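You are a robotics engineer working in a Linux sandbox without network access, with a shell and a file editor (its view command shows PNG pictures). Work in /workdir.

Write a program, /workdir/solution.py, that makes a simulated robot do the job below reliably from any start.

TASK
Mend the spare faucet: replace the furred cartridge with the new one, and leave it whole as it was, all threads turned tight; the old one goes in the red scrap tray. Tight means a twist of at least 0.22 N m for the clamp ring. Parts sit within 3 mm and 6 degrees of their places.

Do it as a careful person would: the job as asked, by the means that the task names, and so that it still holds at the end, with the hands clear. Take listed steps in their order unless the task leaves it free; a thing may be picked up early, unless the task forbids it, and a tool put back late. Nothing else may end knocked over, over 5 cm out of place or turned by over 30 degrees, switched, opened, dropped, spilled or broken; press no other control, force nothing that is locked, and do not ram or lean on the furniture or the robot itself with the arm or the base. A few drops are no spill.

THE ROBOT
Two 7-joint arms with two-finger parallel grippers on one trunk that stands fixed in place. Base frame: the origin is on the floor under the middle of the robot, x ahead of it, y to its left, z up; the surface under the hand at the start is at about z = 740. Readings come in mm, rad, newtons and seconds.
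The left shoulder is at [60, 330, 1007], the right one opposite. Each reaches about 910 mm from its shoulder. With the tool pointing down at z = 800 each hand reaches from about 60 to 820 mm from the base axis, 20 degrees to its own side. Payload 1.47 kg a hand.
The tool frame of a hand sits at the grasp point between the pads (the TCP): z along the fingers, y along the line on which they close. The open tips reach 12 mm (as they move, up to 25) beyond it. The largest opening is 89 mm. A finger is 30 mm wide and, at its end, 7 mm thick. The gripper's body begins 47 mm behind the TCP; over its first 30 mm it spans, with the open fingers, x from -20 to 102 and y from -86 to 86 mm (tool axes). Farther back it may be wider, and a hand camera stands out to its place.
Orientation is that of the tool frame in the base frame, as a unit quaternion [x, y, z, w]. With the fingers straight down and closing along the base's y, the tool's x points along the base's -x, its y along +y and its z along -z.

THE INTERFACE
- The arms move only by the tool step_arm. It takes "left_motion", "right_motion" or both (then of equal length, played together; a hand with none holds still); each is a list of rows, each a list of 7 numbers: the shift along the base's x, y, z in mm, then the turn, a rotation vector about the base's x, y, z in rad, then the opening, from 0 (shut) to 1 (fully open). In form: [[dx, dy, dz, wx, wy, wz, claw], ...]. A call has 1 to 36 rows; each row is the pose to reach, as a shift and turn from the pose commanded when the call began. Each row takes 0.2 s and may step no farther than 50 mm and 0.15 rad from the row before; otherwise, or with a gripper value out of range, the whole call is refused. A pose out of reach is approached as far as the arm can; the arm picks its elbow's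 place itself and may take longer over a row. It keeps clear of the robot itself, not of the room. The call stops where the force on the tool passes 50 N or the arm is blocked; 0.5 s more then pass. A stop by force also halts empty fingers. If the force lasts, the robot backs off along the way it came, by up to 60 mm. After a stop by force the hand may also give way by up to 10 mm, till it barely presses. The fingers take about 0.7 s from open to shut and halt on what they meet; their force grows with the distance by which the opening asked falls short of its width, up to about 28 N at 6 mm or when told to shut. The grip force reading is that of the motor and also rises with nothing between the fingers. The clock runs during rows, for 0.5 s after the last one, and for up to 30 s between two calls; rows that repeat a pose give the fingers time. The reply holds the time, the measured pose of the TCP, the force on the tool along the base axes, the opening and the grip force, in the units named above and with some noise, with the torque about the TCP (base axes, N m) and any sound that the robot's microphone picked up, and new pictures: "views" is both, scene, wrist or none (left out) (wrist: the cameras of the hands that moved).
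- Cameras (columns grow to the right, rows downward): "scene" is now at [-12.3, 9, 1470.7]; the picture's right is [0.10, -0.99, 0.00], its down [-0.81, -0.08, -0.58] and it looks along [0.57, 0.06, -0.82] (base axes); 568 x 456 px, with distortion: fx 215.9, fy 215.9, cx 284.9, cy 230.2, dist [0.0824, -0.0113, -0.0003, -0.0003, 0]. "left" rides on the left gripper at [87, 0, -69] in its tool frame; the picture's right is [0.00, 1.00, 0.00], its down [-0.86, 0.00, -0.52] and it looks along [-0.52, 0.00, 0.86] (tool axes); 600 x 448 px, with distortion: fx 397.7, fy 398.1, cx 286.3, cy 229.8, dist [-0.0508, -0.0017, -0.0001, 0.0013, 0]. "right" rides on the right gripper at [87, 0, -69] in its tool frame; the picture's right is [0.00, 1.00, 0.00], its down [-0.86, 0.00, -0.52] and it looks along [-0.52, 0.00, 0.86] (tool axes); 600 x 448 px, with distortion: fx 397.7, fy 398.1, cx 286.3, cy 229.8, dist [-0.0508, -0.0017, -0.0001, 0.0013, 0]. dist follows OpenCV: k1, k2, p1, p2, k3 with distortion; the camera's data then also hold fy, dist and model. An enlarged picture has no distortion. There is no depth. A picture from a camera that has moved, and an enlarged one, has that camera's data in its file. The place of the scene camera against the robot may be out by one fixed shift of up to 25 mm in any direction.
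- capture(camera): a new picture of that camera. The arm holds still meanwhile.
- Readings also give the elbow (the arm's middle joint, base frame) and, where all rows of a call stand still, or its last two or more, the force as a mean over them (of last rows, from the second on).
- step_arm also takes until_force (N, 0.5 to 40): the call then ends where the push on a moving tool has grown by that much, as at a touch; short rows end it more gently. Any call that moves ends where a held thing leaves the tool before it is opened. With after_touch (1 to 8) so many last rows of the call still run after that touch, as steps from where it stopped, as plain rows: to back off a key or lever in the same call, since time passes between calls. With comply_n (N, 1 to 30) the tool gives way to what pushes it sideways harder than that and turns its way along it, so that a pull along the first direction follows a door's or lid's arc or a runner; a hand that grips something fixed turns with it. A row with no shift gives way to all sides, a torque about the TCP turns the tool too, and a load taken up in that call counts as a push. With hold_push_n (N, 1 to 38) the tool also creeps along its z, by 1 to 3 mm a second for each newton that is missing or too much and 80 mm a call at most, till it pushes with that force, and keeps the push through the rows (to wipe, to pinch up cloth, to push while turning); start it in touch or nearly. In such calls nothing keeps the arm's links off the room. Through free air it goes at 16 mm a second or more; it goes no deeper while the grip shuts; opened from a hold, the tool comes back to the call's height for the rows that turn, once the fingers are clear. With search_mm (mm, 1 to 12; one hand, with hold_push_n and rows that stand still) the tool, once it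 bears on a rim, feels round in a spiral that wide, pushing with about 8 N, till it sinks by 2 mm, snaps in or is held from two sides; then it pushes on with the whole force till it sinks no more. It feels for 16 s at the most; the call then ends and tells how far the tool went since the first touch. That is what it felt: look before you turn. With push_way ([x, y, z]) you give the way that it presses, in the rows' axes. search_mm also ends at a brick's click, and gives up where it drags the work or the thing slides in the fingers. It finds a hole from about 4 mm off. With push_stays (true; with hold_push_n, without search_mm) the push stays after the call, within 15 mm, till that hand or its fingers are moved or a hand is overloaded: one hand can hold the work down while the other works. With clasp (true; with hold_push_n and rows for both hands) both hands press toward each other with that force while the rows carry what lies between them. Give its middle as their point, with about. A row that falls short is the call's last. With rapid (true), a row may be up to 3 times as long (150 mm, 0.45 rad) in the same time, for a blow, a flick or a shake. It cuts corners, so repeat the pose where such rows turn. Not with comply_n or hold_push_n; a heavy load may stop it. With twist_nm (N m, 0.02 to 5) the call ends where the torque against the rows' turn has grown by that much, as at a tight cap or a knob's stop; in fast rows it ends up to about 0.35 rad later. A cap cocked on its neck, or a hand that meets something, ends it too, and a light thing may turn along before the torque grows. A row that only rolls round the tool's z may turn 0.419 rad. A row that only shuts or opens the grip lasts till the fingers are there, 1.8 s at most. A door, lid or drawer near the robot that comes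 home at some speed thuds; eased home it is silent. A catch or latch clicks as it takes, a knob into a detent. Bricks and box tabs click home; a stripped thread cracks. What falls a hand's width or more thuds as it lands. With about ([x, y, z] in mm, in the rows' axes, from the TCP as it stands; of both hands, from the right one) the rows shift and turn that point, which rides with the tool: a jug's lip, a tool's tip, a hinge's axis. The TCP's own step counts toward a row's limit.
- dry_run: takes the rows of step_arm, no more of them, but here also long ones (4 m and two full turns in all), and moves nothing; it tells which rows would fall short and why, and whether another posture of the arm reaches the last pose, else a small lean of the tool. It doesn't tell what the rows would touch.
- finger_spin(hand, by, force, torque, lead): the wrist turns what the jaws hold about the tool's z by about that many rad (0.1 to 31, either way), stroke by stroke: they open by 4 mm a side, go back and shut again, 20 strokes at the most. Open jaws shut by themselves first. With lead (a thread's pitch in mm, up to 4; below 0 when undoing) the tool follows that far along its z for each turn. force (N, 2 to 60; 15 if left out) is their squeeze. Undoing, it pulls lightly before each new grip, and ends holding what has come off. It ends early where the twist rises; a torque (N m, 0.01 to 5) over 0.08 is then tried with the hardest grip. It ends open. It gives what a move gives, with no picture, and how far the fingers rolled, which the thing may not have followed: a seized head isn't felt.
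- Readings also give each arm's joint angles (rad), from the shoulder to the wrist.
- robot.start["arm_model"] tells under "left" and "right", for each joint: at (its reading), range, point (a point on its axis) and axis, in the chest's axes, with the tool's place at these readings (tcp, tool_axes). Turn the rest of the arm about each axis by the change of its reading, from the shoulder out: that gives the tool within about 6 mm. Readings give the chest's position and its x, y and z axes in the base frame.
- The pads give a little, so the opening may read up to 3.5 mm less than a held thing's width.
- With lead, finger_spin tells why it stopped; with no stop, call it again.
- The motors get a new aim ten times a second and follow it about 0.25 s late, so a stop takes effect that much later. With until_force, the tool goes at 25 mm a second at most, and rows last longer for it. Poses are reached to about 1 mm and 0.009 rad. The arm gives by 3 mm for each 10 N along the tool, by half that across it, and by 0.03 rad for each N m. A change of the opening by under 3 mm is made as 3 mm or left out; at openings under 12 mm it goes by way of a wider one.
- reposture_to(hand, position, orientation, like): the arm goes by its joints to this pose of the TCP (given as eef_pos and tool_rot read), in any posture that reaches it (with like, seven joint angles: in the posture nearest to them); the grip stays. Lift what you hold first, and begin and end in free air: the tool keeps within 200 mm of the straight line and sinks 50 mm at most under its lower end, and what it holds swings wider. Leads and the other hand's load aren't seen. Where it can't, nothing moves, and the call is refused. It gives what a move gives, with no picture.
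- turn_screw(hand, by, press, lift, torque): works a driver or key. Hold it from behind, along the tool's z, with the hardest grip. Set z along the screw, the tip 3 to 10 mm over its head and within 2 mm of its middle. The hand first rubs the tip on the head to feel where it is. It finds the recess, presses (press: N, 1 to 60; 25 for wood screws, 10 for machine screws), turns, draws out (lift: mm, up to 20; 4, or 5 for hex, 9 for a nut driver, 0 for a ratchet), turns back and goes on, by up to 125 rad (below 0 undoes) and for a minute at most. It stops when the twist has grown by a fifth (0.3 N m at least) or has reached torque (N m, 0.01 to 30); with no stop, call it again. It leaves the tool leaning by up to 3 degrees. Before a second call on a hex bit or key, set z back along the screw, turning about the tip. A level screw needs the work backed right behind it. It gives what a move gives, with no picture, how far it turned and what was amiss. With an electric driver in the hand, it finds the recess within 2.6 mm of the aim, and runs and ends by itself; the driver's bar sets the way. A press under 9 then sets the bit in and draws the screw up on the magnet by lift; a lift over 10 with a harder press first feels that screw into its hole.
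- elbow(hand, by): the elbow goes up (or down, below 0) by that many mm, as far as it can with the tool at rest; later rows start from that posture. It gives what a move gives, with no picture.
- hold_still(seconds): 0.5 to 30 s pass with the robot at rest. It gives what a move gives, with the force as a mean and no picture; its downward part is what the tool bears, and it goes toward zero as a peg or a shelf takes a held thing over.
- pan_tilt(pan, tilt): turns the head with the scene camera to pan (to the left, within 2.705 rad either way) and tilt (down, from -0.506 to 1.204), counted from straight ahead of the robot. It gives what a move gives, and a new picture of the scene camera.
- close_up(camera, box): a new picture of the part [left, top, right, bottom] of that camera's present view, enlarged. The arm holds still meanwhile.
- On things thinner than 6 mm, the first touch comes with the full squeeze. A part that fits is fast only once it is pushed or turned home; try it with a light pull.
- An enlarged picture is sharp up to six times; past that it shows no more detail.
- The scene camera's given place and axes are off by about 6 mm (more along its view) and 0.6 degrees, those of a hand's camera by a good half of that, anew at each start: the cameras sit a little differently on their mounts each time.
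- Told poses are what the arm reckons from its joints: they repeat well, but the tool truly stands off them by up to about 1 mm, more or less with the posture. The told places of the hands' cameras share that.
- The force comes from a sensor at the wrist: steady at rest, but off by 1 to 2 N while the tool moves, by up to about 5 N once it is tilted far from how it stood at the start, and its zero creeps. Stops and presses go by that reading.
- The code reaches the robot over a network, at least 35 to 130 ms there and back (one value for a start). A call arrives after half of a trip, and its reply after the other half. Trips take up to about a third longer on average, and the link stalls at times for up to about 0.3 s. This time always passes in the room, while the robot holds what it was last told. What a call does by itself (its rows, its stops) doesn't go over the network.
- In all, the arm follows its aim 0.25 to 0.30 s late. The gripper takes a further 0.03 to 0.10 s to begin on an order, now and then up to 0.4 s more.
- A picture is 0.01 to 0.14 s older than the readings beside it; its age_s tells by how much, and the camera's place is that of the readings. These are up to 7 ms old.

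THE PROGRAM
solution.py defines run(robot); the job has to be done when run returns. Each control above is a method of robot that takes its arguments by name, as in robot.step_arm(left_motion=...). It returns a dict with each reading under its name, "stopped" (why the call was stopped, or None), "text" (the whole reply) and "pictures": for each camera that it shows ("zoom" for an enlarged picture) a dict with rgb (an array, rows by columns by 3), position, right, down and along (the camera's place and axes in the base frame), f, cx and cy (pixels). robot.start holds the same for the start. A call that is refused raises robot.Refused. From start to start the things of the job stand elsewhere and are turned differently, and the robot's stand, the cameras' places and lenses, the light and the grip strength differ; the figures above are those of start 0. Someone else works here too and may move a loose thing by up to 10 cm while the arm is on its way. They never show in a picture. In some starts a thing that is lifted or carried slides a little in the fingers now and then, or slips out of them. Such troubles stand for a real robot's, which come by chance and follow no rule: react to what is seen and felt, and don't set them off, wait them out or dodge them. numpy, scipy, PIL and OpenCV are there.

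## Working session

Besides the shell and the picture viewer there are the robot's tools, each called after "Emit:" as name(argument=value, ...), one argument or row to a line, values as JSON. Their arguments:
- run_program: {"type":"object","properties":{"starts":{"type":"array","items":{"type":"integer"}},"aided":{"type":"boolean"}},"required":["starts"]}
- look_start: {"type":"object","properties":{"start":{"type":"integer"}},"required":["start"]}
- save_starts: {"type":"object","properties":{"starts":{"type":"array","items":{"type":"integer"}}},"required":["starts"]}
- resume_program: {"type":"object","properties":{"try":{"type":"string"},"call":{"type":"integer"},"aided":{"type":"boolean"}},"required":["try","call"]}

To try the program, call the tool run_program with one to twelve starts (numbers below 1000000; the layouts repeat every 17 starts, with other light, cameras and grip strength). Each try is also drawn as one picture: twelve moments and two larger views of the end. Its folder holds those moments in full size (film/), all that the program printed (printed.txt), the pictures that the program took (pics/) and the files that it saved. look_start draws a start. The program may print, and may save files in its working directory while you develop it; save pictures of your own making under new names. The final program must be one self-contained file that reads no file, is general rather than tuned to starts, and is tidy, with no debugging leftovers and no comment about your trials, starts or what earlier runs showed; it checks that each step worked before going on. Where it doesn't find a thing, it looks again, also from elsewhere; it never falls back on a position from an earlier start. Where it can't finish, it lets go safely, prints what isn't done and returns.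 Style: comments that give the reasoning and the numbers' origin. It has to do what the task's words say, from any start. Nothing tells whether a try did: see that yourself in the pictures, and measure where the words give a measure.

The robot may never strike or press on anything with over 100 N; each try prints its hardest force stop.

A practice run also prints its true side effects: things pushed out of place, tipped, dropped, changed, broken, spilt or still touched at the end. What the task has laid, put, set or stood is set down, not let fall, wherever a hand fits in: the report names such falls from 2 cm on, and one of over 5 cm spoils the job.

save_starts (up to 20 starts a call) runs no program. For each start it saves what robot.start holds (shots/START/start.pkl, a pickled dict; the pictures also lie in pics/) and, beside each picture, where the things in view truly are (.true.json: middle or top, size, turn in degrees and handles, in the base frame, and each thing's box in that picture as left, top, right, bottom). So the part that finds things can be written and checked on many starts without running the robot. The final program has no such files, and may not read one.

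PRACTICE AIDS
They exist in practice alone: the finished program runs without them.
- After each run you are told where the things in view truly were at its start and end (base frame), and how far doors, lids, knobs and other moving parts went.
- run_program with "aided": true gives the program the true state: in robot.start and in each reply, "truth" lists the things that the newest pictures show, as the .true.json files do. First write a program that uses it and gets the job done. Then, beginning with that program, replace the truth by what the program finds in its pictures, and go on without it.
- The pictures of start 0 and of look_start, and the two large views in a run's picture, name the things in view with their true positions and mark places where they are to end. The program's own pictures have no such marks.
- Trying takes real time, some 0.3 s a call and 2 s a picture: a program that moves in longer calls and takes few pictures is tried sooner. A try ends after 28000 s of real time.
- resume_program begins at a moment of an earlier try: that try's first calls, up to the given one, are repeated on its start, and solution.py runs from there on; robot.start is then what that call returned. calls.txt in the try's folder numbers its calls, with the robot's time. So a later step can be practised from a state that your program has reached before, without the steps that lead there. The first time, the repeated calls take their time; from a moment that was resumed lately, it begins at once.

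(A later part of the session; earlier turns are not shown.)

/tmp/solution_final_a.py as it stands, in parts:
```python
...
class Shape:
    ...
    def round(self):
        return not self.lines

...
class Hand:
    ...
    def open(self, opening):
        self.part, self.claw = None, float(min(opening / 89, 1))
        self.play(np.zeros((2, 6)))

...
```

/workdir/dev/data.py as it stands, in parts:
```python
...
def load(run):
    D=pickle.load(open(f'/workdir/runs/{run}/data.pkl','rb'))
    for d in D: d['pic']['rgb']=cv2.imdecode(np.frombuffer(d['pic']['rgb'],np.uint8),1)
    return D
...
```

Emit:
run_program(
  starts=[200,201,202,203,204,205,206,207,208,209,210,211],
)

```text
start 200: the program ran to its end; ended at 637 s after 329 calls; force stops 0; side effects: none; picture: runs/046_start200/film.png
truly, at the start (base frame, mm): spare faucet middle [677.0, -117.0, 790.0], turned -89.0 degrees; new cartridge middle [567.0, -293.0, 783.0], turned -87.0 degrees; dome cover middle [677.0, -82.0, 844.0], turned -89.0 degrees; faucet lever middle [677.0, -115.0, 878.0], turned -89.0 degrees; scrap tray top [682.0, 264.0, 744.0], turned -90.0 degrees; white parts tray middle [579.0, -333.0, 747.0], turned -87.0 degrees
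truly, at the end (base frame, mm): spare faucet middle [677.0, -117.0, 790.0], turned -89.0 degrees; new cartridge middle [677.0, -82.0, 845.0], turned -87.0 degrees; dome cover middle [676.0, -82.0, 844.0], turned -90.0 degrees; faucet lever middle [677.0, -115.0, 878.0], turned -89.0 degrees; furred cartridge middle [682.0, 263.0, 783.0], turned -90.0 degrees; scrap tray top [682.0, 264.0, 744.0], turned -90.0 degrees; white parts tray middle [579.0, -333.0, 747.0], turned -87.0 degrees

start 201: the program ran to its end; ended at 605 s after 338 calls; force stops 0; side effects: none; picture: runs/046_start201/film.png
truly, at the start (base frame, mm): spare faucet middle [605.0, -43.0, 790.0], turned -89.0 degrees; new cartridge middle [617.0, -303.0, 783.0], turned -81.0 degrees; dome cover middle [605.0, -8.0, 844.0], turned -89.0 degrees; faucet lever middle [605.0, -41.0, 878.0], turned -89.0 degrees; scrap tray top [572.0, 290.0, 744.0], turned -88.0 degrees
truly, at the end (base frame, mm): spare faucet middle [605.0, -43.0, 790.0], turned -89.0 degrees; new cartridge middle [605.0, -8.0, 845.0], turned -80.0 degrees; dome cover middle [605.0, -8.0, 844.0], turned -86.0 degrees; faucet lever middle [606.0, -41.0, 878.0], turned -89.0 degrees; furred cartridge middle [572.0, 292.0, 783.0], turned -83.0 degrees; scrap tray top [572.0, 290.0, 744.0], turned -88.0 degrees

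start 202: the program ran to its end; ended at 616 s after 336 calls; force stops 0; side effects: none; picture: runs/046_start202/film.png
truly, at the start (base frame, mm): spare faucet middle [506.0, -88.0, 790.0], turned -89.0 degrees; new cartridge middle [514.0, -326.0, 783.0], turned -72.0 degrees; dome cover middle [505.0, -53.0, 844.0], turned -89.0 degrees; faucet lever middle [506.0, -86.0, 878.0], turned -89.0 degrees; scrap tray top [453.0, 262.0, 744.0], turned -82.0 degrees
truly, at the end (base frame, mm): spare faucet middle [506.0, -87.0, 790.0], turned -89.0 degrees; new cartridge middle [506.0, -53.0, 845.0], turned -73.0 degrees; dome cover middle [505.0, -52.0, 844.0], turned -89.0 degrees; faucet lever middle [506.0, -85.0, 878.0], turned -89.0 degrees; furred cartridge middle [453.0, 262.0, 783.0], turned -88.0 degrees; scrap tray top [453.0, 262.0, 744.0], turned -82.0 degrees; white parts tray middle [536.0, -361.0, 747.0], turned -72.0 degrees; red scrap tray middle [453.0, 262.0, 755.0], turned -82.0 degrees

start 203: the program ran to its end; ended at 616 s after 333 calls; force stops 0; side effects: none; picture: runs/046_start203/film.png
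truly, at the start (base frame, mm): spare faucet middle [453.0, -99.0, 790.0], turned -104.0 degrees; new cartridge middle [395.0, -355.0, 783.0], turned -84.0 degrees; dome cover middle [461.0, -65.0, 844.0], turned -104.0 degrees; faucet lever middle [453.0, -97.0, 878.0], turned -104.0 degrees; scrap tray top [489.0, 258.0, 744.0], turned -106.0 degrees; white parts tray middle [409.0, -394.0, 747.0], turned -84.0 degrees; red scrap tray middle [489.0, 258.0, 755.0], turned -106.0 degrees
truly, at the end (base frame, mm): spare faucet middle [453.0, -98.0, 790.0], turned -103.0 degrees; dome cover middle [461.0, -64.0, 844.0], turned -104.0 degrees; faucet lever middle [452.0, -96.0, 878.0], turned -105.0 degrees; furred cartridge middle [489.0, 258.0, 783.0], turned -103.0 degrees; scrap tray top [489.0, 258.0, 744.0], turned -106.0 degrees; white parts tray middle [409.0, -394.0, 747.0], turned -84.0 degrees; red scrap tray middle [489.0, 258.0, 755.0], turned -106.0 degrees

start 204: the program ran to its end; ended at 578 s after 333 calls; force stops 0; side effects: none; picture: runs/046_start204/film.png
truly, at the start (base frame, mm): spare faucet middle [504.0, -70.0, 790.0], turned -104.0 degrees; new cartridge middle [416.0, -245.0, 783.0], turned -85.0 degrees; dome cover middle [513.0, -36.0, 844.0], turned -104.0 degrees; faucet lever middle [504.0, -68.0, 878.0], turned -104.0 degrees; scrap tray top [521.0, 313.0, 744.0], turned -81.0 degrees; white parts tray middle [430.0, -284.0, 747.0], turned -85.0 degrees
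truly, at the end (base frame, mm): spare faucet middle [504.0, -70.0, 790.0], turned -104.0 degrees; new cartridge middle [513.0, -36.0, 845.0], turned -86.0 degrees; dome cover middle [513.0, -36.0, 844.0], turned -106.0 degrees; faucet lever middle [504.0, -68.0, 878.0], turned -104.0 degrees; furred cartridge middle [521.0, 312.0, 783.0], turned -104.0 degrees; scrap tray top [521.0, 313.0, 744.0], turned -81.0 degrees; white parts tray middle [430.0, -284.0, 747.0], turned -85.0 degrees; red scrap tray middle [521.0, 313.0, 755.0], turned -81.0 degrees

start 205: the program ran to its end; ended at 907 s after 458 calls; force stops 0; side effects: none; picture: runs/046_start205/film.png
truly, at the start (base frame, mm): spare faucet middle [538.0, -5.0, 790.0], turned -65.0 degrees; new cartridge middle [537.0, -235.0, 783.0], turned -128.0 degrees; dome cover middle [523.0, 27.0, 844.0], turned -65.0 degrees; faucet lever middle [537.0, -3.0, 878.0], turned -65.0 degrees; scrap tray top [524.0, 364.0, 744.0], turned -83.0 degrees; white parts tray middle [520.0, -273.0, 747.0], turned -128.0 degrees
truly, at the end (base frame, mm): spare faucet middle [538.0, -5.0, 790.0], turned -65.0 degrees; new cartridge middle [524.0, 28.0, 845.0], turned 117.0 degrees; dome cover middle [523.0, 27.0, 844.0], turned -65.0 degrees; faucet lever middle [538.0, -2.0, 878.0], turned -64.0 degrees; furred cartridge middle [523.0, 363.0, 783.0], turned -65.0 degrees; scrap tray top [524.0, 364.0, 744.0], turned -83.0 degrees; red scrap tray middle [524.0, 364.0, 755.0], turned -83.0 degrees; white parts tray middle [520.0, -273.0, 747.0], turned -128.0 degrees
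Setback: the new cartridge slipped out of the fingers
Setback: the fingers shut to 0 mm instead of 38

start 206: the program ran to its end; ended at 741 s after 372 calls; force stops 0; side effects: none; picture: runs/046_start206/film.png
truly, at the start (base frame, mm): spare faucet middle [630.0, -94.0, 790.0], turned -91.0 degrees; new cartridge middle [593.0, -342.0, 783.0], turned -105.0 degrees; dome cover middle [631.0, -59.0, 844.0], turned -91.0 degrees; faucet lever middle [630.0, -92.0, 878.0], turned -91.0 degrees; scrap tray top [681.0, 249.0, 744.0], turned -90.0 degrees; white parts tray middle [592.0, -383.0, 747.0], turned -105.0 degrees
truly, at the end (base frame, mm): spare faucet middle [630.0, -94.0, 790.0], turned -91.0 degrees; new cartridge middle [631.0, -59.0, 845.0], turned -104.0 degrees; dome cover middle [631.0, -59.0, 844.0], turned -91.0 degrees; faucet lever middle [630.0, -92.0, 878.0], turned -92.0 degrees; furred cartridge middle [682.0, 246.0, 783.0], turned -91.0 degrees; scrap tray top [681.0, 249.0, 744.0], turned -90.0 degrees; white parts tray middle [592.0, -383.0, 747.0], turned -105.0 degrees

start 207: the program ran to its end; ended at 617 s after 339 calls; force stops 0; side effects: none; picture: runs/046_start207/film.png
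truly, at the start (base frame, mm): spare faucet middle [584.0, -50.0, 790.0], turned -81.0 degrees; new cartridge middle [574.0, -242.0, 783.0], turned -76.0 degrees; dome cover middle [578.0, -15.0, 844.0], turned -81.0 degrees; faucet lever middle [583.0, -48.0, 878.0], turned -81.0 degrees; scrap tray top [573.0, 315.0, 744.0], turned -83.0 degrees; white parts tray middle [593.0, -279.0, 747.0], turned -76.0 degrees
truly, at the end (base frame, mm): spare faucet middle [584.0, -50.0, 790.0], turned -81.0 degrees; new cartridge middle [578.0, -15.0, 845.0], turned -77.0 degrees; dome cover middle [578.0, -15.0, 844.0], turned -81.0 degrees; faucet lever middle [584.0, -48.0, 878.0], turned -80.0 degrees; furred cartridge middle [572.0, 314.0, 783.0], turned -81.0 degrees; scrap tray top [573.0, 315.0, 744.0], turned -83.0 degrees; red scrap tray middle [573.0, 315.0, 755.0], turned -83.0 degrees

start 208: the program ran to its end; ended at 609 s after 340 calls; force stops 0; side effects: none; picture: runs/046_start208/film.png
truly, at the start (base frame, mm): spare faucet middle [609.0, -63.0, 790.0], turned -83.0 degrees; new cartridge middle [542.0, -270.0, 783.0], turned -98.0 degrees; dome cover middle [604.0, -28.0, 844.0], turned -83.0 degrees; faucet lever middle [608.0, -61.0, 878.0], turned -83.0 degrees; scrap tray top [583.0, 308.0, 744.0], turned -89.0 degrees; white parts tray middle [546.0, -311.0, 747.0], turned -98.0 degrees
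truly, at the end (base frame, mm): spare faucet middle [609.0, -63.0, 790.0], turned -83.0 degrees; new cartridge middle [604.0, -28.0, 845.0], turned -98.0 degrees; dome cover middle [604.0, -28.0, 844.0], turned -77.0 degrees; faucet lever middle [608.0, -61.0, 878.0], turned -83.0 degrees; furred cartridge middle [584.0, 307.0, 783.0], turned -80.0 degrees; scrap tray top [583.0, 308.0, 744.0], turned -89.0 degrees; white parts tray middle [546.0, -311.0, 747.0], turned -98.0 degrees

start 209: the program ran to its end; ended at 694 s after 376 calls; force stops 0; side effects: none; picture: runs/046_start209/film.png
truly, at the start (base frame, mm): spare faucet middle [552.0, -102.0, 790.0], turned -93.0 degrees; new cartridge middle [493.0, -357.0, 783.0], turned -78.0 degrees; dome cover middle [554.0, -67.0, 844.0], turned -93.0 degrees; faucet lever middle [553.0, -100.0, 878.0], turned -93.0 degrees; scrap tray top [506.0, 246.0, 744.0], turned -89.0 degrees; red scrap tray middle [506.0, 246.0, 755.0], turned -89.0 degrees
truly, at the end (base frame, mm): spare faucet middle [552.0, -102.0, 790.0], turned -93.0 degrees; dome cover middle [554.0, -67.0, 844.0], turned -93.0 degrees; faucet lever middle [553.0, -100.0, 878.0], turned -92.0 degrees; furred cartridge middle [507.0, 243.0, 762.0], turned 180.0 degrees; scrap tray top [506.0, 246.0, 744.0], turned -89.0 degrees; white parts tray middle [511.0, -394.0, 747.0], turned -78.0 degrees; red scrap tray middle [506.0, 246.0, 755.0], turned -89.0 degrees
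Setback: the furred cartridge slipped out of the fingers

start 210: the program ran to its end; ended at 625 s after 337 calls; force stops 0; side effects: none; picture: runs/046_start210/film.png
truly, at the start (base frame, mm): spare faucet middle [637.0, -112.0, 790.0], turned -94.0 degrees; new cartridge middle [677.0, -338.0, 783.0], turned -90.0 degrees; dome cover middle [640.0, -77.0, 844.0], turned -94.0 degrees; faucet lever middle [637.0, -110.0, 878.0], turned -94.0 degrees; scrap tray top [682.0, 249.0, 744.0], turned -100.0 degrees
truly, at the end (base frame, mm): spare faucet middle [637.0, -112.0, 790.0], turned -94.0 degrees; new cartridge middle [640.0, -77.0, 845.0], turned -91.0 degrees; dome cover middle [640.0, -77.0, 844.0], turned -94.0 degrees; faucet lever middle [637.0, -110.0, 878.0], turned -95.0 degrees; furred cartridge middle [682.0, 250.0, 783.0], turned -95.0 degrees; scrap tray top [682.0, 249.0, 744.0], turned -100.0 degrees

start 211: the program ran to its end; ended at 647 s after 362 calls; force stops 0; side effects: none; picture: runs/046_start211/film.png
truly, at the start (base frame, mm): spare faucet middle [479.0, -39.0, 790.0], turned -95.0 degrees; new cartridge middle [475.0, -272.0, 783.0], turned -101.0 degrees; dome cover middle [482.0, -4.0, 844.0], turned -95.0 degrees; faucet lever middle [479.0, -37.0, 878.0], turned -95.0 degrees; scrap tray top [533.0, 299.0, 744.0], turned -95.0 degrees; white parts tray middle [477.0, -314.0, 747.0], turned -101.0 degrees; red scrap tray middle [533.0, 299.0, 755.0], turned -95.0 degrees
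truly, at the end (base frame, mm): spare faucet middle [479.0, -39.0, 790.0], turned -95.0 degrees; new cartridge middle [482.0, -4.0, 845.0], turned -101.0 degrees; dome cover middle [482.0, -4.0, 844.0], turned -98.0 degrees; faucet lever middle [479.0, -37.0, 878.0], turned -96.0 degrees; furred cartridge middle [535.0, 299.0, 783.0], turned -96.0 degrees; scrap tray top [533.0, 299.0, 744.0], turned -95.0 degrees; white parts tray middle [477.0, -314.0, 747.0], turned -101.0 degrees; red scrap tray middle [533.0, 299.0, 755.0], turned -95.0 degrees
```

```bash
cd /workdir; ls runs/046_start203/pics | tail -40 | tr '\n' ' '; cat > dev/t41.py <<'E'
import sys,glob,json,cv2,numpy as np,re,os
rows=[]
for run in sys.argv[1:]:
    fs=sorted(f for f in glob.glob(f'{run}/pics/*zoom*.png'))
    # from the end: cartridge in tray, tray, lever on; the ring and cartridge inspections are found by the gaps in calls.txt
    calls=[l.split() for l in open(f'{run}/calls.txt') if l[0].isdigit()]
    cu=[int(c[0]) for c in calls if c[-1]=='close_up']
    assert len(cu)==len(fs),(len(cu),len(fs))
    gaps=np.diff(cu); k=[i for i in range(len(gaps)) if gaps[i]>28][-1]   # the tightening
    pick=[k-4,k-3,k+1,len(fs)-3,len(fs)-1]
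    ims=[(255*(cv2.resize(cv2.imread(fs[i]),(200,150),interpolation=cv2.INTER_AREA)/255.)**0.75).astype(np.uint8) for i in pick]
    cv2.putText(ims[0],run.split('start')[1],(3,14),0,0.5,(0,255,255)); rows.append(np.hstack(ims))
if len(rows)%2: rows.append(rows[0]*0)
h=len(rows)//2; cv2.imwrite('dev/m.png',np.hstack([np.vstack(rows[:h]),np.vstack(rows[h:])]))
E
python3 dev/t41.py runs/046_start*
```

```text
220_zoom.json 220_zoom.png 222_zoom.json 222_zoom.png 229_zoom.json 229_zoom.png 240_zoom.json 240_zoom.png 242_zoom.json 242_zoom.png 251_zoom.json 251_zoom.png 254_zoom.json 254_zoom.png 264_zoom.json 264_zoom.png 266_zoom.json 266_zoom.png 306_zoom.json 306_zoom.png 310_zoom.json 310_zoom.png 320_zoom.json 320_zoom.png 322_zoom.json 322_zoom.png 337_zoom.json 337_zoom.png 341_zoom.json 341_zoom.png 352_zoom.json 352_zoom.png 354_zoom.json 354_zoom.png 369_zoom.json 369_zoom.png 373_zoom.json 373_zoom.png 375_zoom.json 375_zoom.png 
```

View /workdir/dev/m.png

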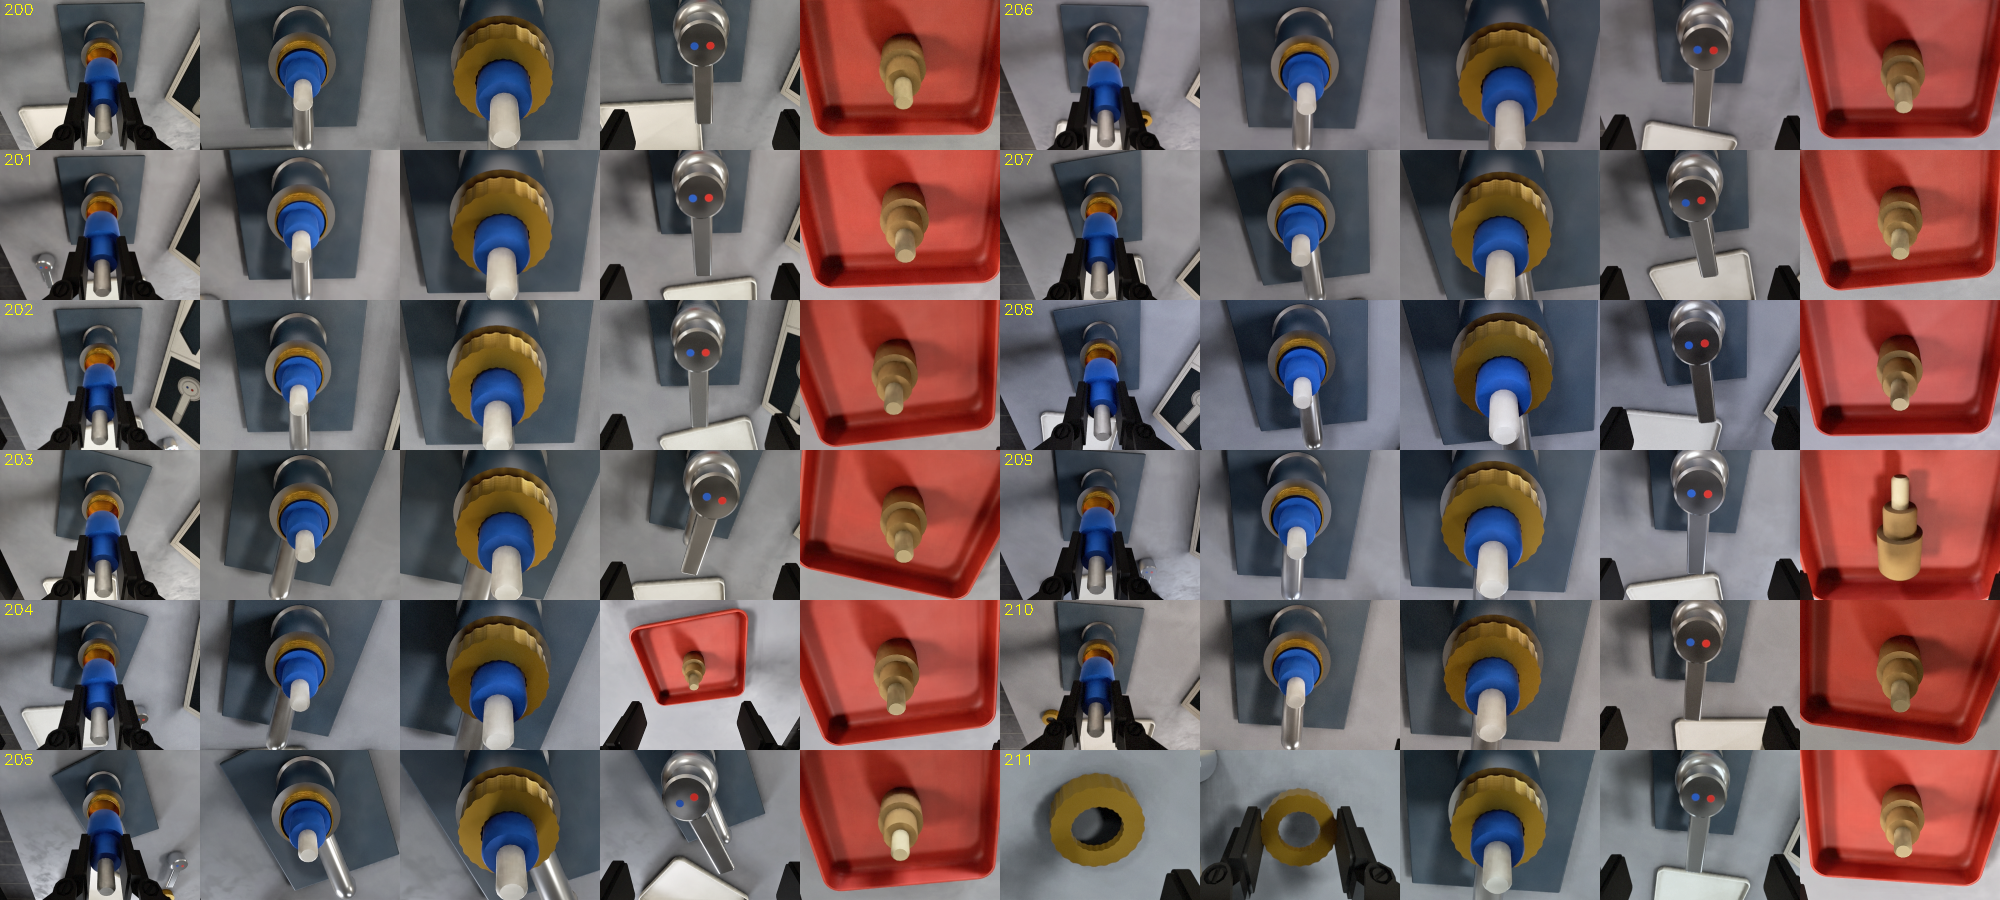

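Emit:
run_program(
  starts=[212,213,214,215,216,3017,4242,5150,6061,7777,8088,9999],
)

```text
start 212: the program ran to its end; ended at 814 s after 424 calls; force stops 0; side effects: none; picture: runs/047_start212/film.png
truly, at the start (base frame, mm): spare faucet middle [535.0, 3.0, 790.0], turned -77.0 degrees; new cartridge middle [512.0, -253.0, 783.0], turned -64.0 degrees; dome cover middle [527.0, 37.0, 844.0], turned -77.0 degrees; faucet lever middle [535.0, 5.0, 878.0], turned -77.0 degrees; scrap tray top [535.0, 356.0, 744.0], turned -93.0 degrees; white parts tray middle [538.0, -284.0, 747.0], turned -64.0 degrees; red scrap tray middle [535.0, 356.0, 755.0], turned -93.0 degrees
truly, at the end (base frame, mm): spare faucet middle [535.0, 3.0, 790.0], turned -77.0 degrees; dome cover middle [527.0, 37.0, 844.0], turned -165.0 degrees; faucet lever middle [535.0, 5.0, 878.0], turned -76.0 degrees; furred cartridge middle [536.0, 354.0, 783.0], turned -77.0 degrees; scrap tray top [535.0, 356.0, 744.0], turned -93.0 degrees; red scrap tray middle [535.0, 356.0, 755.0], turned -93.0 degrees; white parts tray middle [538.0, -284.0, 747.0], turned -64.0 degrees
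Setback: the dome cover slipped out of the fingers
Setback: the lever slipped out of the fingers

start 213: the program ran to its end; ended at 601 s after 330 calls; force stops 0; side effects: none; picture: runs/047_start213/film.png
truly, at the start (base frame, mm): spare faucet middle [662.0, -97.0, 790.0], turned -89.0 degrees; new cartridge middle [689.0, -342.0, 783.0], turned -93.0 degrees; dome cover middle [662.0, -62.0, 844.0], turned -89.0 degrees; faucet lever middle [662.0, -95.0, 878.0], turned -89.0 degrees; scrap tray top [630.0, 257.0, 744.0], turned -84.0 degrees; red scrap tray middle [630.0, 257.0, 755.0], turned -84.0 degrees
truly, at the end (base frame, mm): spare faucet middle [662.0, -97.0, 790.0], turned -89.0 degrees; new cartridge middle [662.0, -62.0, 845.0], turned -93.0 degrees; dome cover middle [662.0, -62.0, 844.0], turned -89.0 degrees; faucet lever middle [662.0, -95.0, 878.0], turned -90.0 degrees; furred cartridge middle [630.0, 257.0, 783.0], turned -83.0 degrees; scrap tray top [630.0, 257.0, 744.0], turned -84.0 degrees

start 214: the program ran to its end; ended at 683 s after 381 calls; force stops 0; side effects: none; picture: runs/047_start214/film.png
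truly, at the start (base frame, mm): spare faucet middle [527.0, -178.0, 790.0], turned -104.0 degrees; new cartridge middle [418.0, -369.0, 783.0], turned -98.0 degrees; dome cover middle [536.0, -144.0, 844.0], turned -104.0 degrees; faucet lever middle [527.0, -176.0, 878.0], turned -104.0 degrees; scrap tray top [532.0, 210.0, 744.0], turned -107.0 degrees; white parts tray middle [423.0, -410.0, 747.0], turned -98.0 degrees; red scrap tray middle [532.0, 210.0, 755.0], turned -107.0 degrees
truly, at the end (base frame, mm): spare faucet middle [526.0, -178.0, 790.0], turned -103.0 degrees; dome cover middle [533.0, -144.0, 844.0], turned -105.0 degrees; faucet lever middle [527.0, -176.0, 878.0], turned -102.0 degrees; furred cartridge middle [529.0, 211.0, 783.0], turned -102.0 degrees; scrap tray top [532.0, 210.0, 744.0], turned -107.0 degrees; white parts tray middle [423.0, -410.0, 747.0], turned -98.0 degrees
Setback: the fingers shut to 0 mm instead of 47

start 215: the program ran to its end; ended at 657 s after 357 calls; force stops 0; side effects: none; picture: runs/047_start215/film.png
truly, at the start (base frame, mm): spare faucet middle [631.0, -7.0, 790.0], turned -89.0 degrees; new cartridge middle [595.0, -218.0, 783.0], turned -103.0 degrees; dome cover middle [631.0, 28.0, 844.0], turned -89.0 degrees; faucet lever middle [631.0, -5.0, 878.0], turned -89.0 degrees; scrap tray top [620.0, 360.0, 744.0], turned -81.0 degrees; white parts tray middle [595.0, -259.0, 747.0], turned -103.0 degrees
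truly, at the end (base frame, mm): spare faucet middle [631.0, -7.0, 790.0], turned -89.0 degrees; new cartridge middle [630.0, 28.0, 845.0], turned -103.0 degrees; dome cover middle [630.0, 28.0, 844.0], turned -88.0 degrees; faucet lever middle [631.0, -5.0, 878.0], turned -90.0 degrees; furred cartridge middle [622.0, 363.0, 783.0], turned -89.0 degrees; scrap tray top [620.0, 360.0, 744.0], turned -81.0 degrees
Setback: the fingers met something on the way to the dome cover

start 216: the program ran to its end; ended at 626 s after 334 calls; force stops 0; side effects: none; picture: runs/047_start216/film.png
truly, at the start (base frame, mm): spare faucet middle [616.0, -164.0, 790.0], turned -91.0 degrees; new cartridge middle [609.0, -381.0, 783.0], turned -127.0 degrees; dome cover middle [617.0, -129.0, 844.0], turned -91.0 degrees; faucet lever middle [616.0, -162.0, 878.0], turned -91.0 degrees; scrap tray top [571.0, 192.0, 744.0], turned -89.0 degrees; red scrap tray middle [571.0, 192.0, 755.0], turned -89.0 degrees
truly, at the end (base frame, mm): spare faucet middle [616.0, -164.0, 790.0], turned -91.0 degrees; dome cover middle [617.0, -129.0, 844.0], turned -97.0 degrees; faucet lever middle [617.0, -162.0, 878.0], turned -90.0 degrees; furred cartridge middle [570.0, 191.0, 783.0], turned -91.0 degrees; scrap tray top [571.0, 192.0, 744.0], turned -89.0 degrees; white parts tray middle [593.0, -419.0, 747.0], turned -127.0 degrees

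start 3017: the program ran to its end; ended at 642 s after 342 calls; force stops 0; side effects: none; picture: runs/047_start3017/film.png
truly, at the start (base frame, mm): spare faucet middle [535.0, 3.0, 790.0], turned -77.0 degrees; new cartridge middle [512.0, -253.0, 783.0], turned -64.0 degrees; dome cover middle [527.0, 37.0, 844.0], turned -77.0 degrees; faucet lever middle [535.0, 5.0, 878.0], turned -77.0 degrees; scrap tray top [535.0, 356.0, 744.0], turned -93.0 degrees; red scrap tray middle [535.0, 356.0, 755.0], turned -93.0 degrees; white parts tray middle [538.0, -284.0, 747.0], turned -64.0 degrees
truly, at the end (base frame, mm): spare faucet middle [535.0, 3.0, 790.0], turned -77.0 degrees; dome cover middle [527.0, 37.0, 844.0], turned -76.0 degrees; faucet lever middle [535.0, 5.0, 878.0], turned -76.0 degrees; furred cartridge middle [535.0, 355.0, 783.0], turned -77.0 degrees; scrap tray top [535.0, 356.0, 744.0], turned -93.0 degrees; red scrap tray middle [535.0, 356.0, 755.0], turned -93.0 degrees; white parts tray middle [538.0, -284.0, 747.0], turned -64.0 degrees

start 4242: the program ran to its end; ended at 765 s after 401 calls; force stops 0; side effects: none; picture: runs/047_start4242/film.png
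truly, at the start (base frame, mm): spare faucet middle [662.0, -97.0, 790.0], turned -89.0 degrees; new cartridge middle [689.0, -342.0, 783.0], turned -93.0 degrees; dome cover middle [662.0, -62.0, 844.0], turned -89.0 degrees; faucet lever middle [662.0, -95.0, 878.0], turned -89.0 degrees; scrap tray top [630.0, 257.0, 744.0], turned -84.0 degrees
truly, at the end (base frame, mm): spare faucet middle [662.0, -97.0, 790.0], turned -89.0 degrees; new cartridge middle [662.0, -61.0, 845.0], turned -93.0 degrees; dome cover middle [662.0, -62.0, 844.0], turned 157.0 degrees; faucet lever middle [663.0, -95.0, 878.0], turned -88.0 degrees; furred cartridge middle [630.0, 257.0, 783.0], turned -89.0 degrees; scrap tray top [630.0, 257.0, 744.0], turned -84.0 degrees
Setback: the dome cover slipped out of the fingers

start 5150: the program ran to its end; ended at 682 s after 358 calls; force stops 0; side effects: none; picture: runs/047_start5150/film.png
truly, at the start (base frame, mm): spare faucet middle [453.0, -99.0, 790.0], turned -104.0 degrees; new cartridge middle [395.0, -355.0, 783.0], turned -84.0 degrees; dome cover middle [461.0, -65.0, 844.0], turned -104.0 degrees; faucet lever middle [453.0, -97.0, 878.0], turned -104.0 degrees; scrap tray top [489.0, 258.0, 744.0], turned -106.0 degrees; red scrap tray middle [489.0, 258.0, 755.0], turned -106.0 degrees; white parts tray middle [409.0, -394.0, 747.0], turned -84.0 degrees
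truly, at the end (base frame, mm): spare faucet middle [453.0, -99.0, 790.0], turned -104.0 degrees; dome cover middle [461.0, -65.0, 844.0], turned -106.0 degrees; faucet lever middle [453.0, -97.0, 878.0], turned -103.0 degrees; furred cartridge middle [489.0, 260.0, 783.0], turned -104.0 degrees; scrap tray top [489.0, 258.0, 744.0], turned -106.0 degrees; white parts tray middle [409.0, -394.0, 747.0], turned -84.0 degrees; red scrap tray middle [489.0, 258.0, 755.0], turned -106.0 degrees
Setback: the fingers shut to 0 mm instead of 38

start 6061: the program ran to its end; ended at 784 s after 420 calls; force stops 0; side effects: none; picture: runs/047_start6061/film.png
truly, at the start (base frame, mm): spare faucet middle [662.0, -97.0, 790.0], turned -89.0 degrees; new cartridge middle [689.0, -342.0, 783.0], turned -93.0 degrees; dome cover middle [662.0, -62.0, 844.0], turned -89.0 degrees; faucet lever middle [662.0, -95.0, 878.0], turned -89.0 degrees; scrap tray top [631.0, 256.0, 744.0], turned -84.0 degrees
truly, at the end (base frame, mm): spare faucet middle [662.0, -97.0, 790.0], turned -89.0 degrees; new cartridge middle [662.0, -62.0, 845.0], turned -94.0 degrees; dome cover middle [662.0, -62.0, 844.0], turned -45.0 degrees; faucet lever middle [662.0, -95.0, 878.0], turned -90.0 degrees; furred cartridge middle [630.0, 258.0, 783.0], turned -83.0 degrees; scrap tray top [631.0, 256.0, 744.0], turned -84.0 degrees
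Setback: the dome cover slipped out of the fingers
Setback: the clamp ring slipped out of the fingers

start 7777: the program ran to its end; ended at 602 s after 334 calls; force stops 0; side effects: none; picture: runs/047_start7777/film.png
truly, at the start (base frame, mm): spare faucet middle [535.0, 3.0, 790.0], turned -77.0 degrees; new cartridge middle [512.0, -253.0, 783.0], turned -64.0 degrees; dome cover middle [527.0, 37.0, 844.0], turned -77.0 degrees; faucet lever middle [535.0, 5.0, 878.0], turned -77.0 degrees; scrap tray top [535.0, 355.0, 744.0], turned -93.0 degrees; red scrap tray middle [535.0, 355.0, 755.0], turned -93.0 degrees; white parts tray middle [538.0, -284.0, 747.0], turned -64.0 degrees
truly, at the end (base frame, mm): spare faucet middle [535.0, 3.0, 790.0], turned -77.0 degrees; new cartridge middle [528.0, 37.0, 845.0], turned -64.0 degrees; dome cover middle [527.0, 37.0, 844.0], turned -77.0 degrees; faucet lever middle [535.0, 5.0, 878.0], turned -76.0 degrees; furred cartridge middle [534.0, 356.0, 783.0], turned -77.0 degrees; scrap tray top [535.0, 355.0, 744.0], turned -93.0 degrees; red scrap tray middle [535.0, 355.0, 755.0], turned -93.0 degrees; white parts tray middle [538.0, -284.0, 747.0], turned -64.0 degrees

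start 8088: the program ran to its end; ended at 612 s after 331 calls; force stops 0; side effects: none; picture: runs/047_start8088/film.png
truly, at the start (base frame, mm): spare faucet middle [677.0, -117.0, 790.0], turned -89.0 degrees; new cartridge middle [567.0, -294.0, 783.0], turned -87.0 degrees; dome cover middle [677.0, -82.0, 844.0], turned -89.0 degrees; faucet lever middle [677.0, -115.0, 878.0], turned -89.0 degrees; scrap tray top [682.0, 264.0, 744.0], turned -90.0 degrees
truly, at the end (base frame, mm): spare faucet middle [677.0, -117.0, 790.0], turned -89.0 degrees; new cartridge middle [677.0, -82.0, 845.0], turned -87.0 degrees; dome cover middle [676.0, -82.0, 844.0], turned -89.0 degrees; faucet lever middle [678.0, -115.0, 878.0], turned -88.0 degrees; furred cartridge middle [682.0, 264.0, 783.0], turned -89.0 degrees; scrap tray top [682.0, 264.0, 744.0], turned -90.0 degrees; white parts tray middle [579.0, -333.0, 747.0], turned -87.0 degrees

start 9999: the program ran to its end; ended at 601 s after 329 calls; force stops 0; side effects: none; picture: runs/047_start9999/film.png
truly, at the start (base frame, mm): spare faucet middle [584.0, -50.0, 790.0], turned -81.0 degrees; new cartridge middle [574.0, -242.0, 783.0], turned -76.0 degrees; dome cover middle [578.0, -15.0, 844.0], turned -81.0 degrees; faucet lever middle [583.0, -48.0, 878.0], turned -81.0 degrees; scrap tray top [573.0, 315.0, 744.0], turned -83.0 degrees; red scrap tray middle [573.0, 315.0, 755.0], turned -83.0 degrees
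truly, at the end (base frame, mm): spare faucet middle [584.0, -50.0, 790.0], turned -81.0 degrees; new cartridge middle [578.0, -15.0, 845.0], turned -76.0 degrees; dome cover middle [578.0, -15.0, 844.0], turned -81.0 degrees; faucet lever middle [583.0, -48.0, 878.0], turned -81.0 degrees; furred cartridge middle [571.0, 316.0, 783.0], turned -81.0 degrees; scrap tray top [573.0, 315.0, 744.0], turned -83.0 degrees; red scrap tray middle [573.0, 315.0, 755.0], turned -83.0 degrees
```

```bash
cd /workdir; cat > dev/t42.py <<'E'
# the last close-up before each pause of a setback (hold_still), and the next few after it
import sys,glob,json,cv2,numpy as np
rows=[]
for run in sys.argv[1:]:
    fs=sorted(glob.glob(f'{run}/pics/*zoom*.png'))
    calls=[l.split() for l in open(f'{run}/calls.txt') if l[0].isdigit()]
    cu=[(int(c[0]),float(c[1])) for c in calls if c[-1]=='close_up']
    for c in calls:
        if c[-1]=='hold_still':
            k=max(i for i,(n,t) in enumerate(cu) if n<int(c[0])); ims=[]
            for i in range(k,min(k+7,len(fs))):
                im=(255*(cv2.resize(cv2.imread(fs[i]),(272,204),interpolation=cv2.INTER_AREA)/255.)**0.75).astype(np.uint8)
                J=json.load(open(fs[i][:-4]+'.json'))
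                cv2.putText(im,f"{run.split('start')[1]} t{cu[i][1]:.0f} {np.round(J['position']).astype(int)}",(3,14),0,0.42,(0,255,255)); ims.append(im)
            rows.append(np.hstack(ims+[ims[0]*0]*(7-len(ims))))
cv2.imwrite('dev/m.png',np.vstack(rows))
E
python3 dev/t42.py runs/047_start215 runs/047_start214 runs/047_start5150 runs/046_start205
```

```text
(no output)
```

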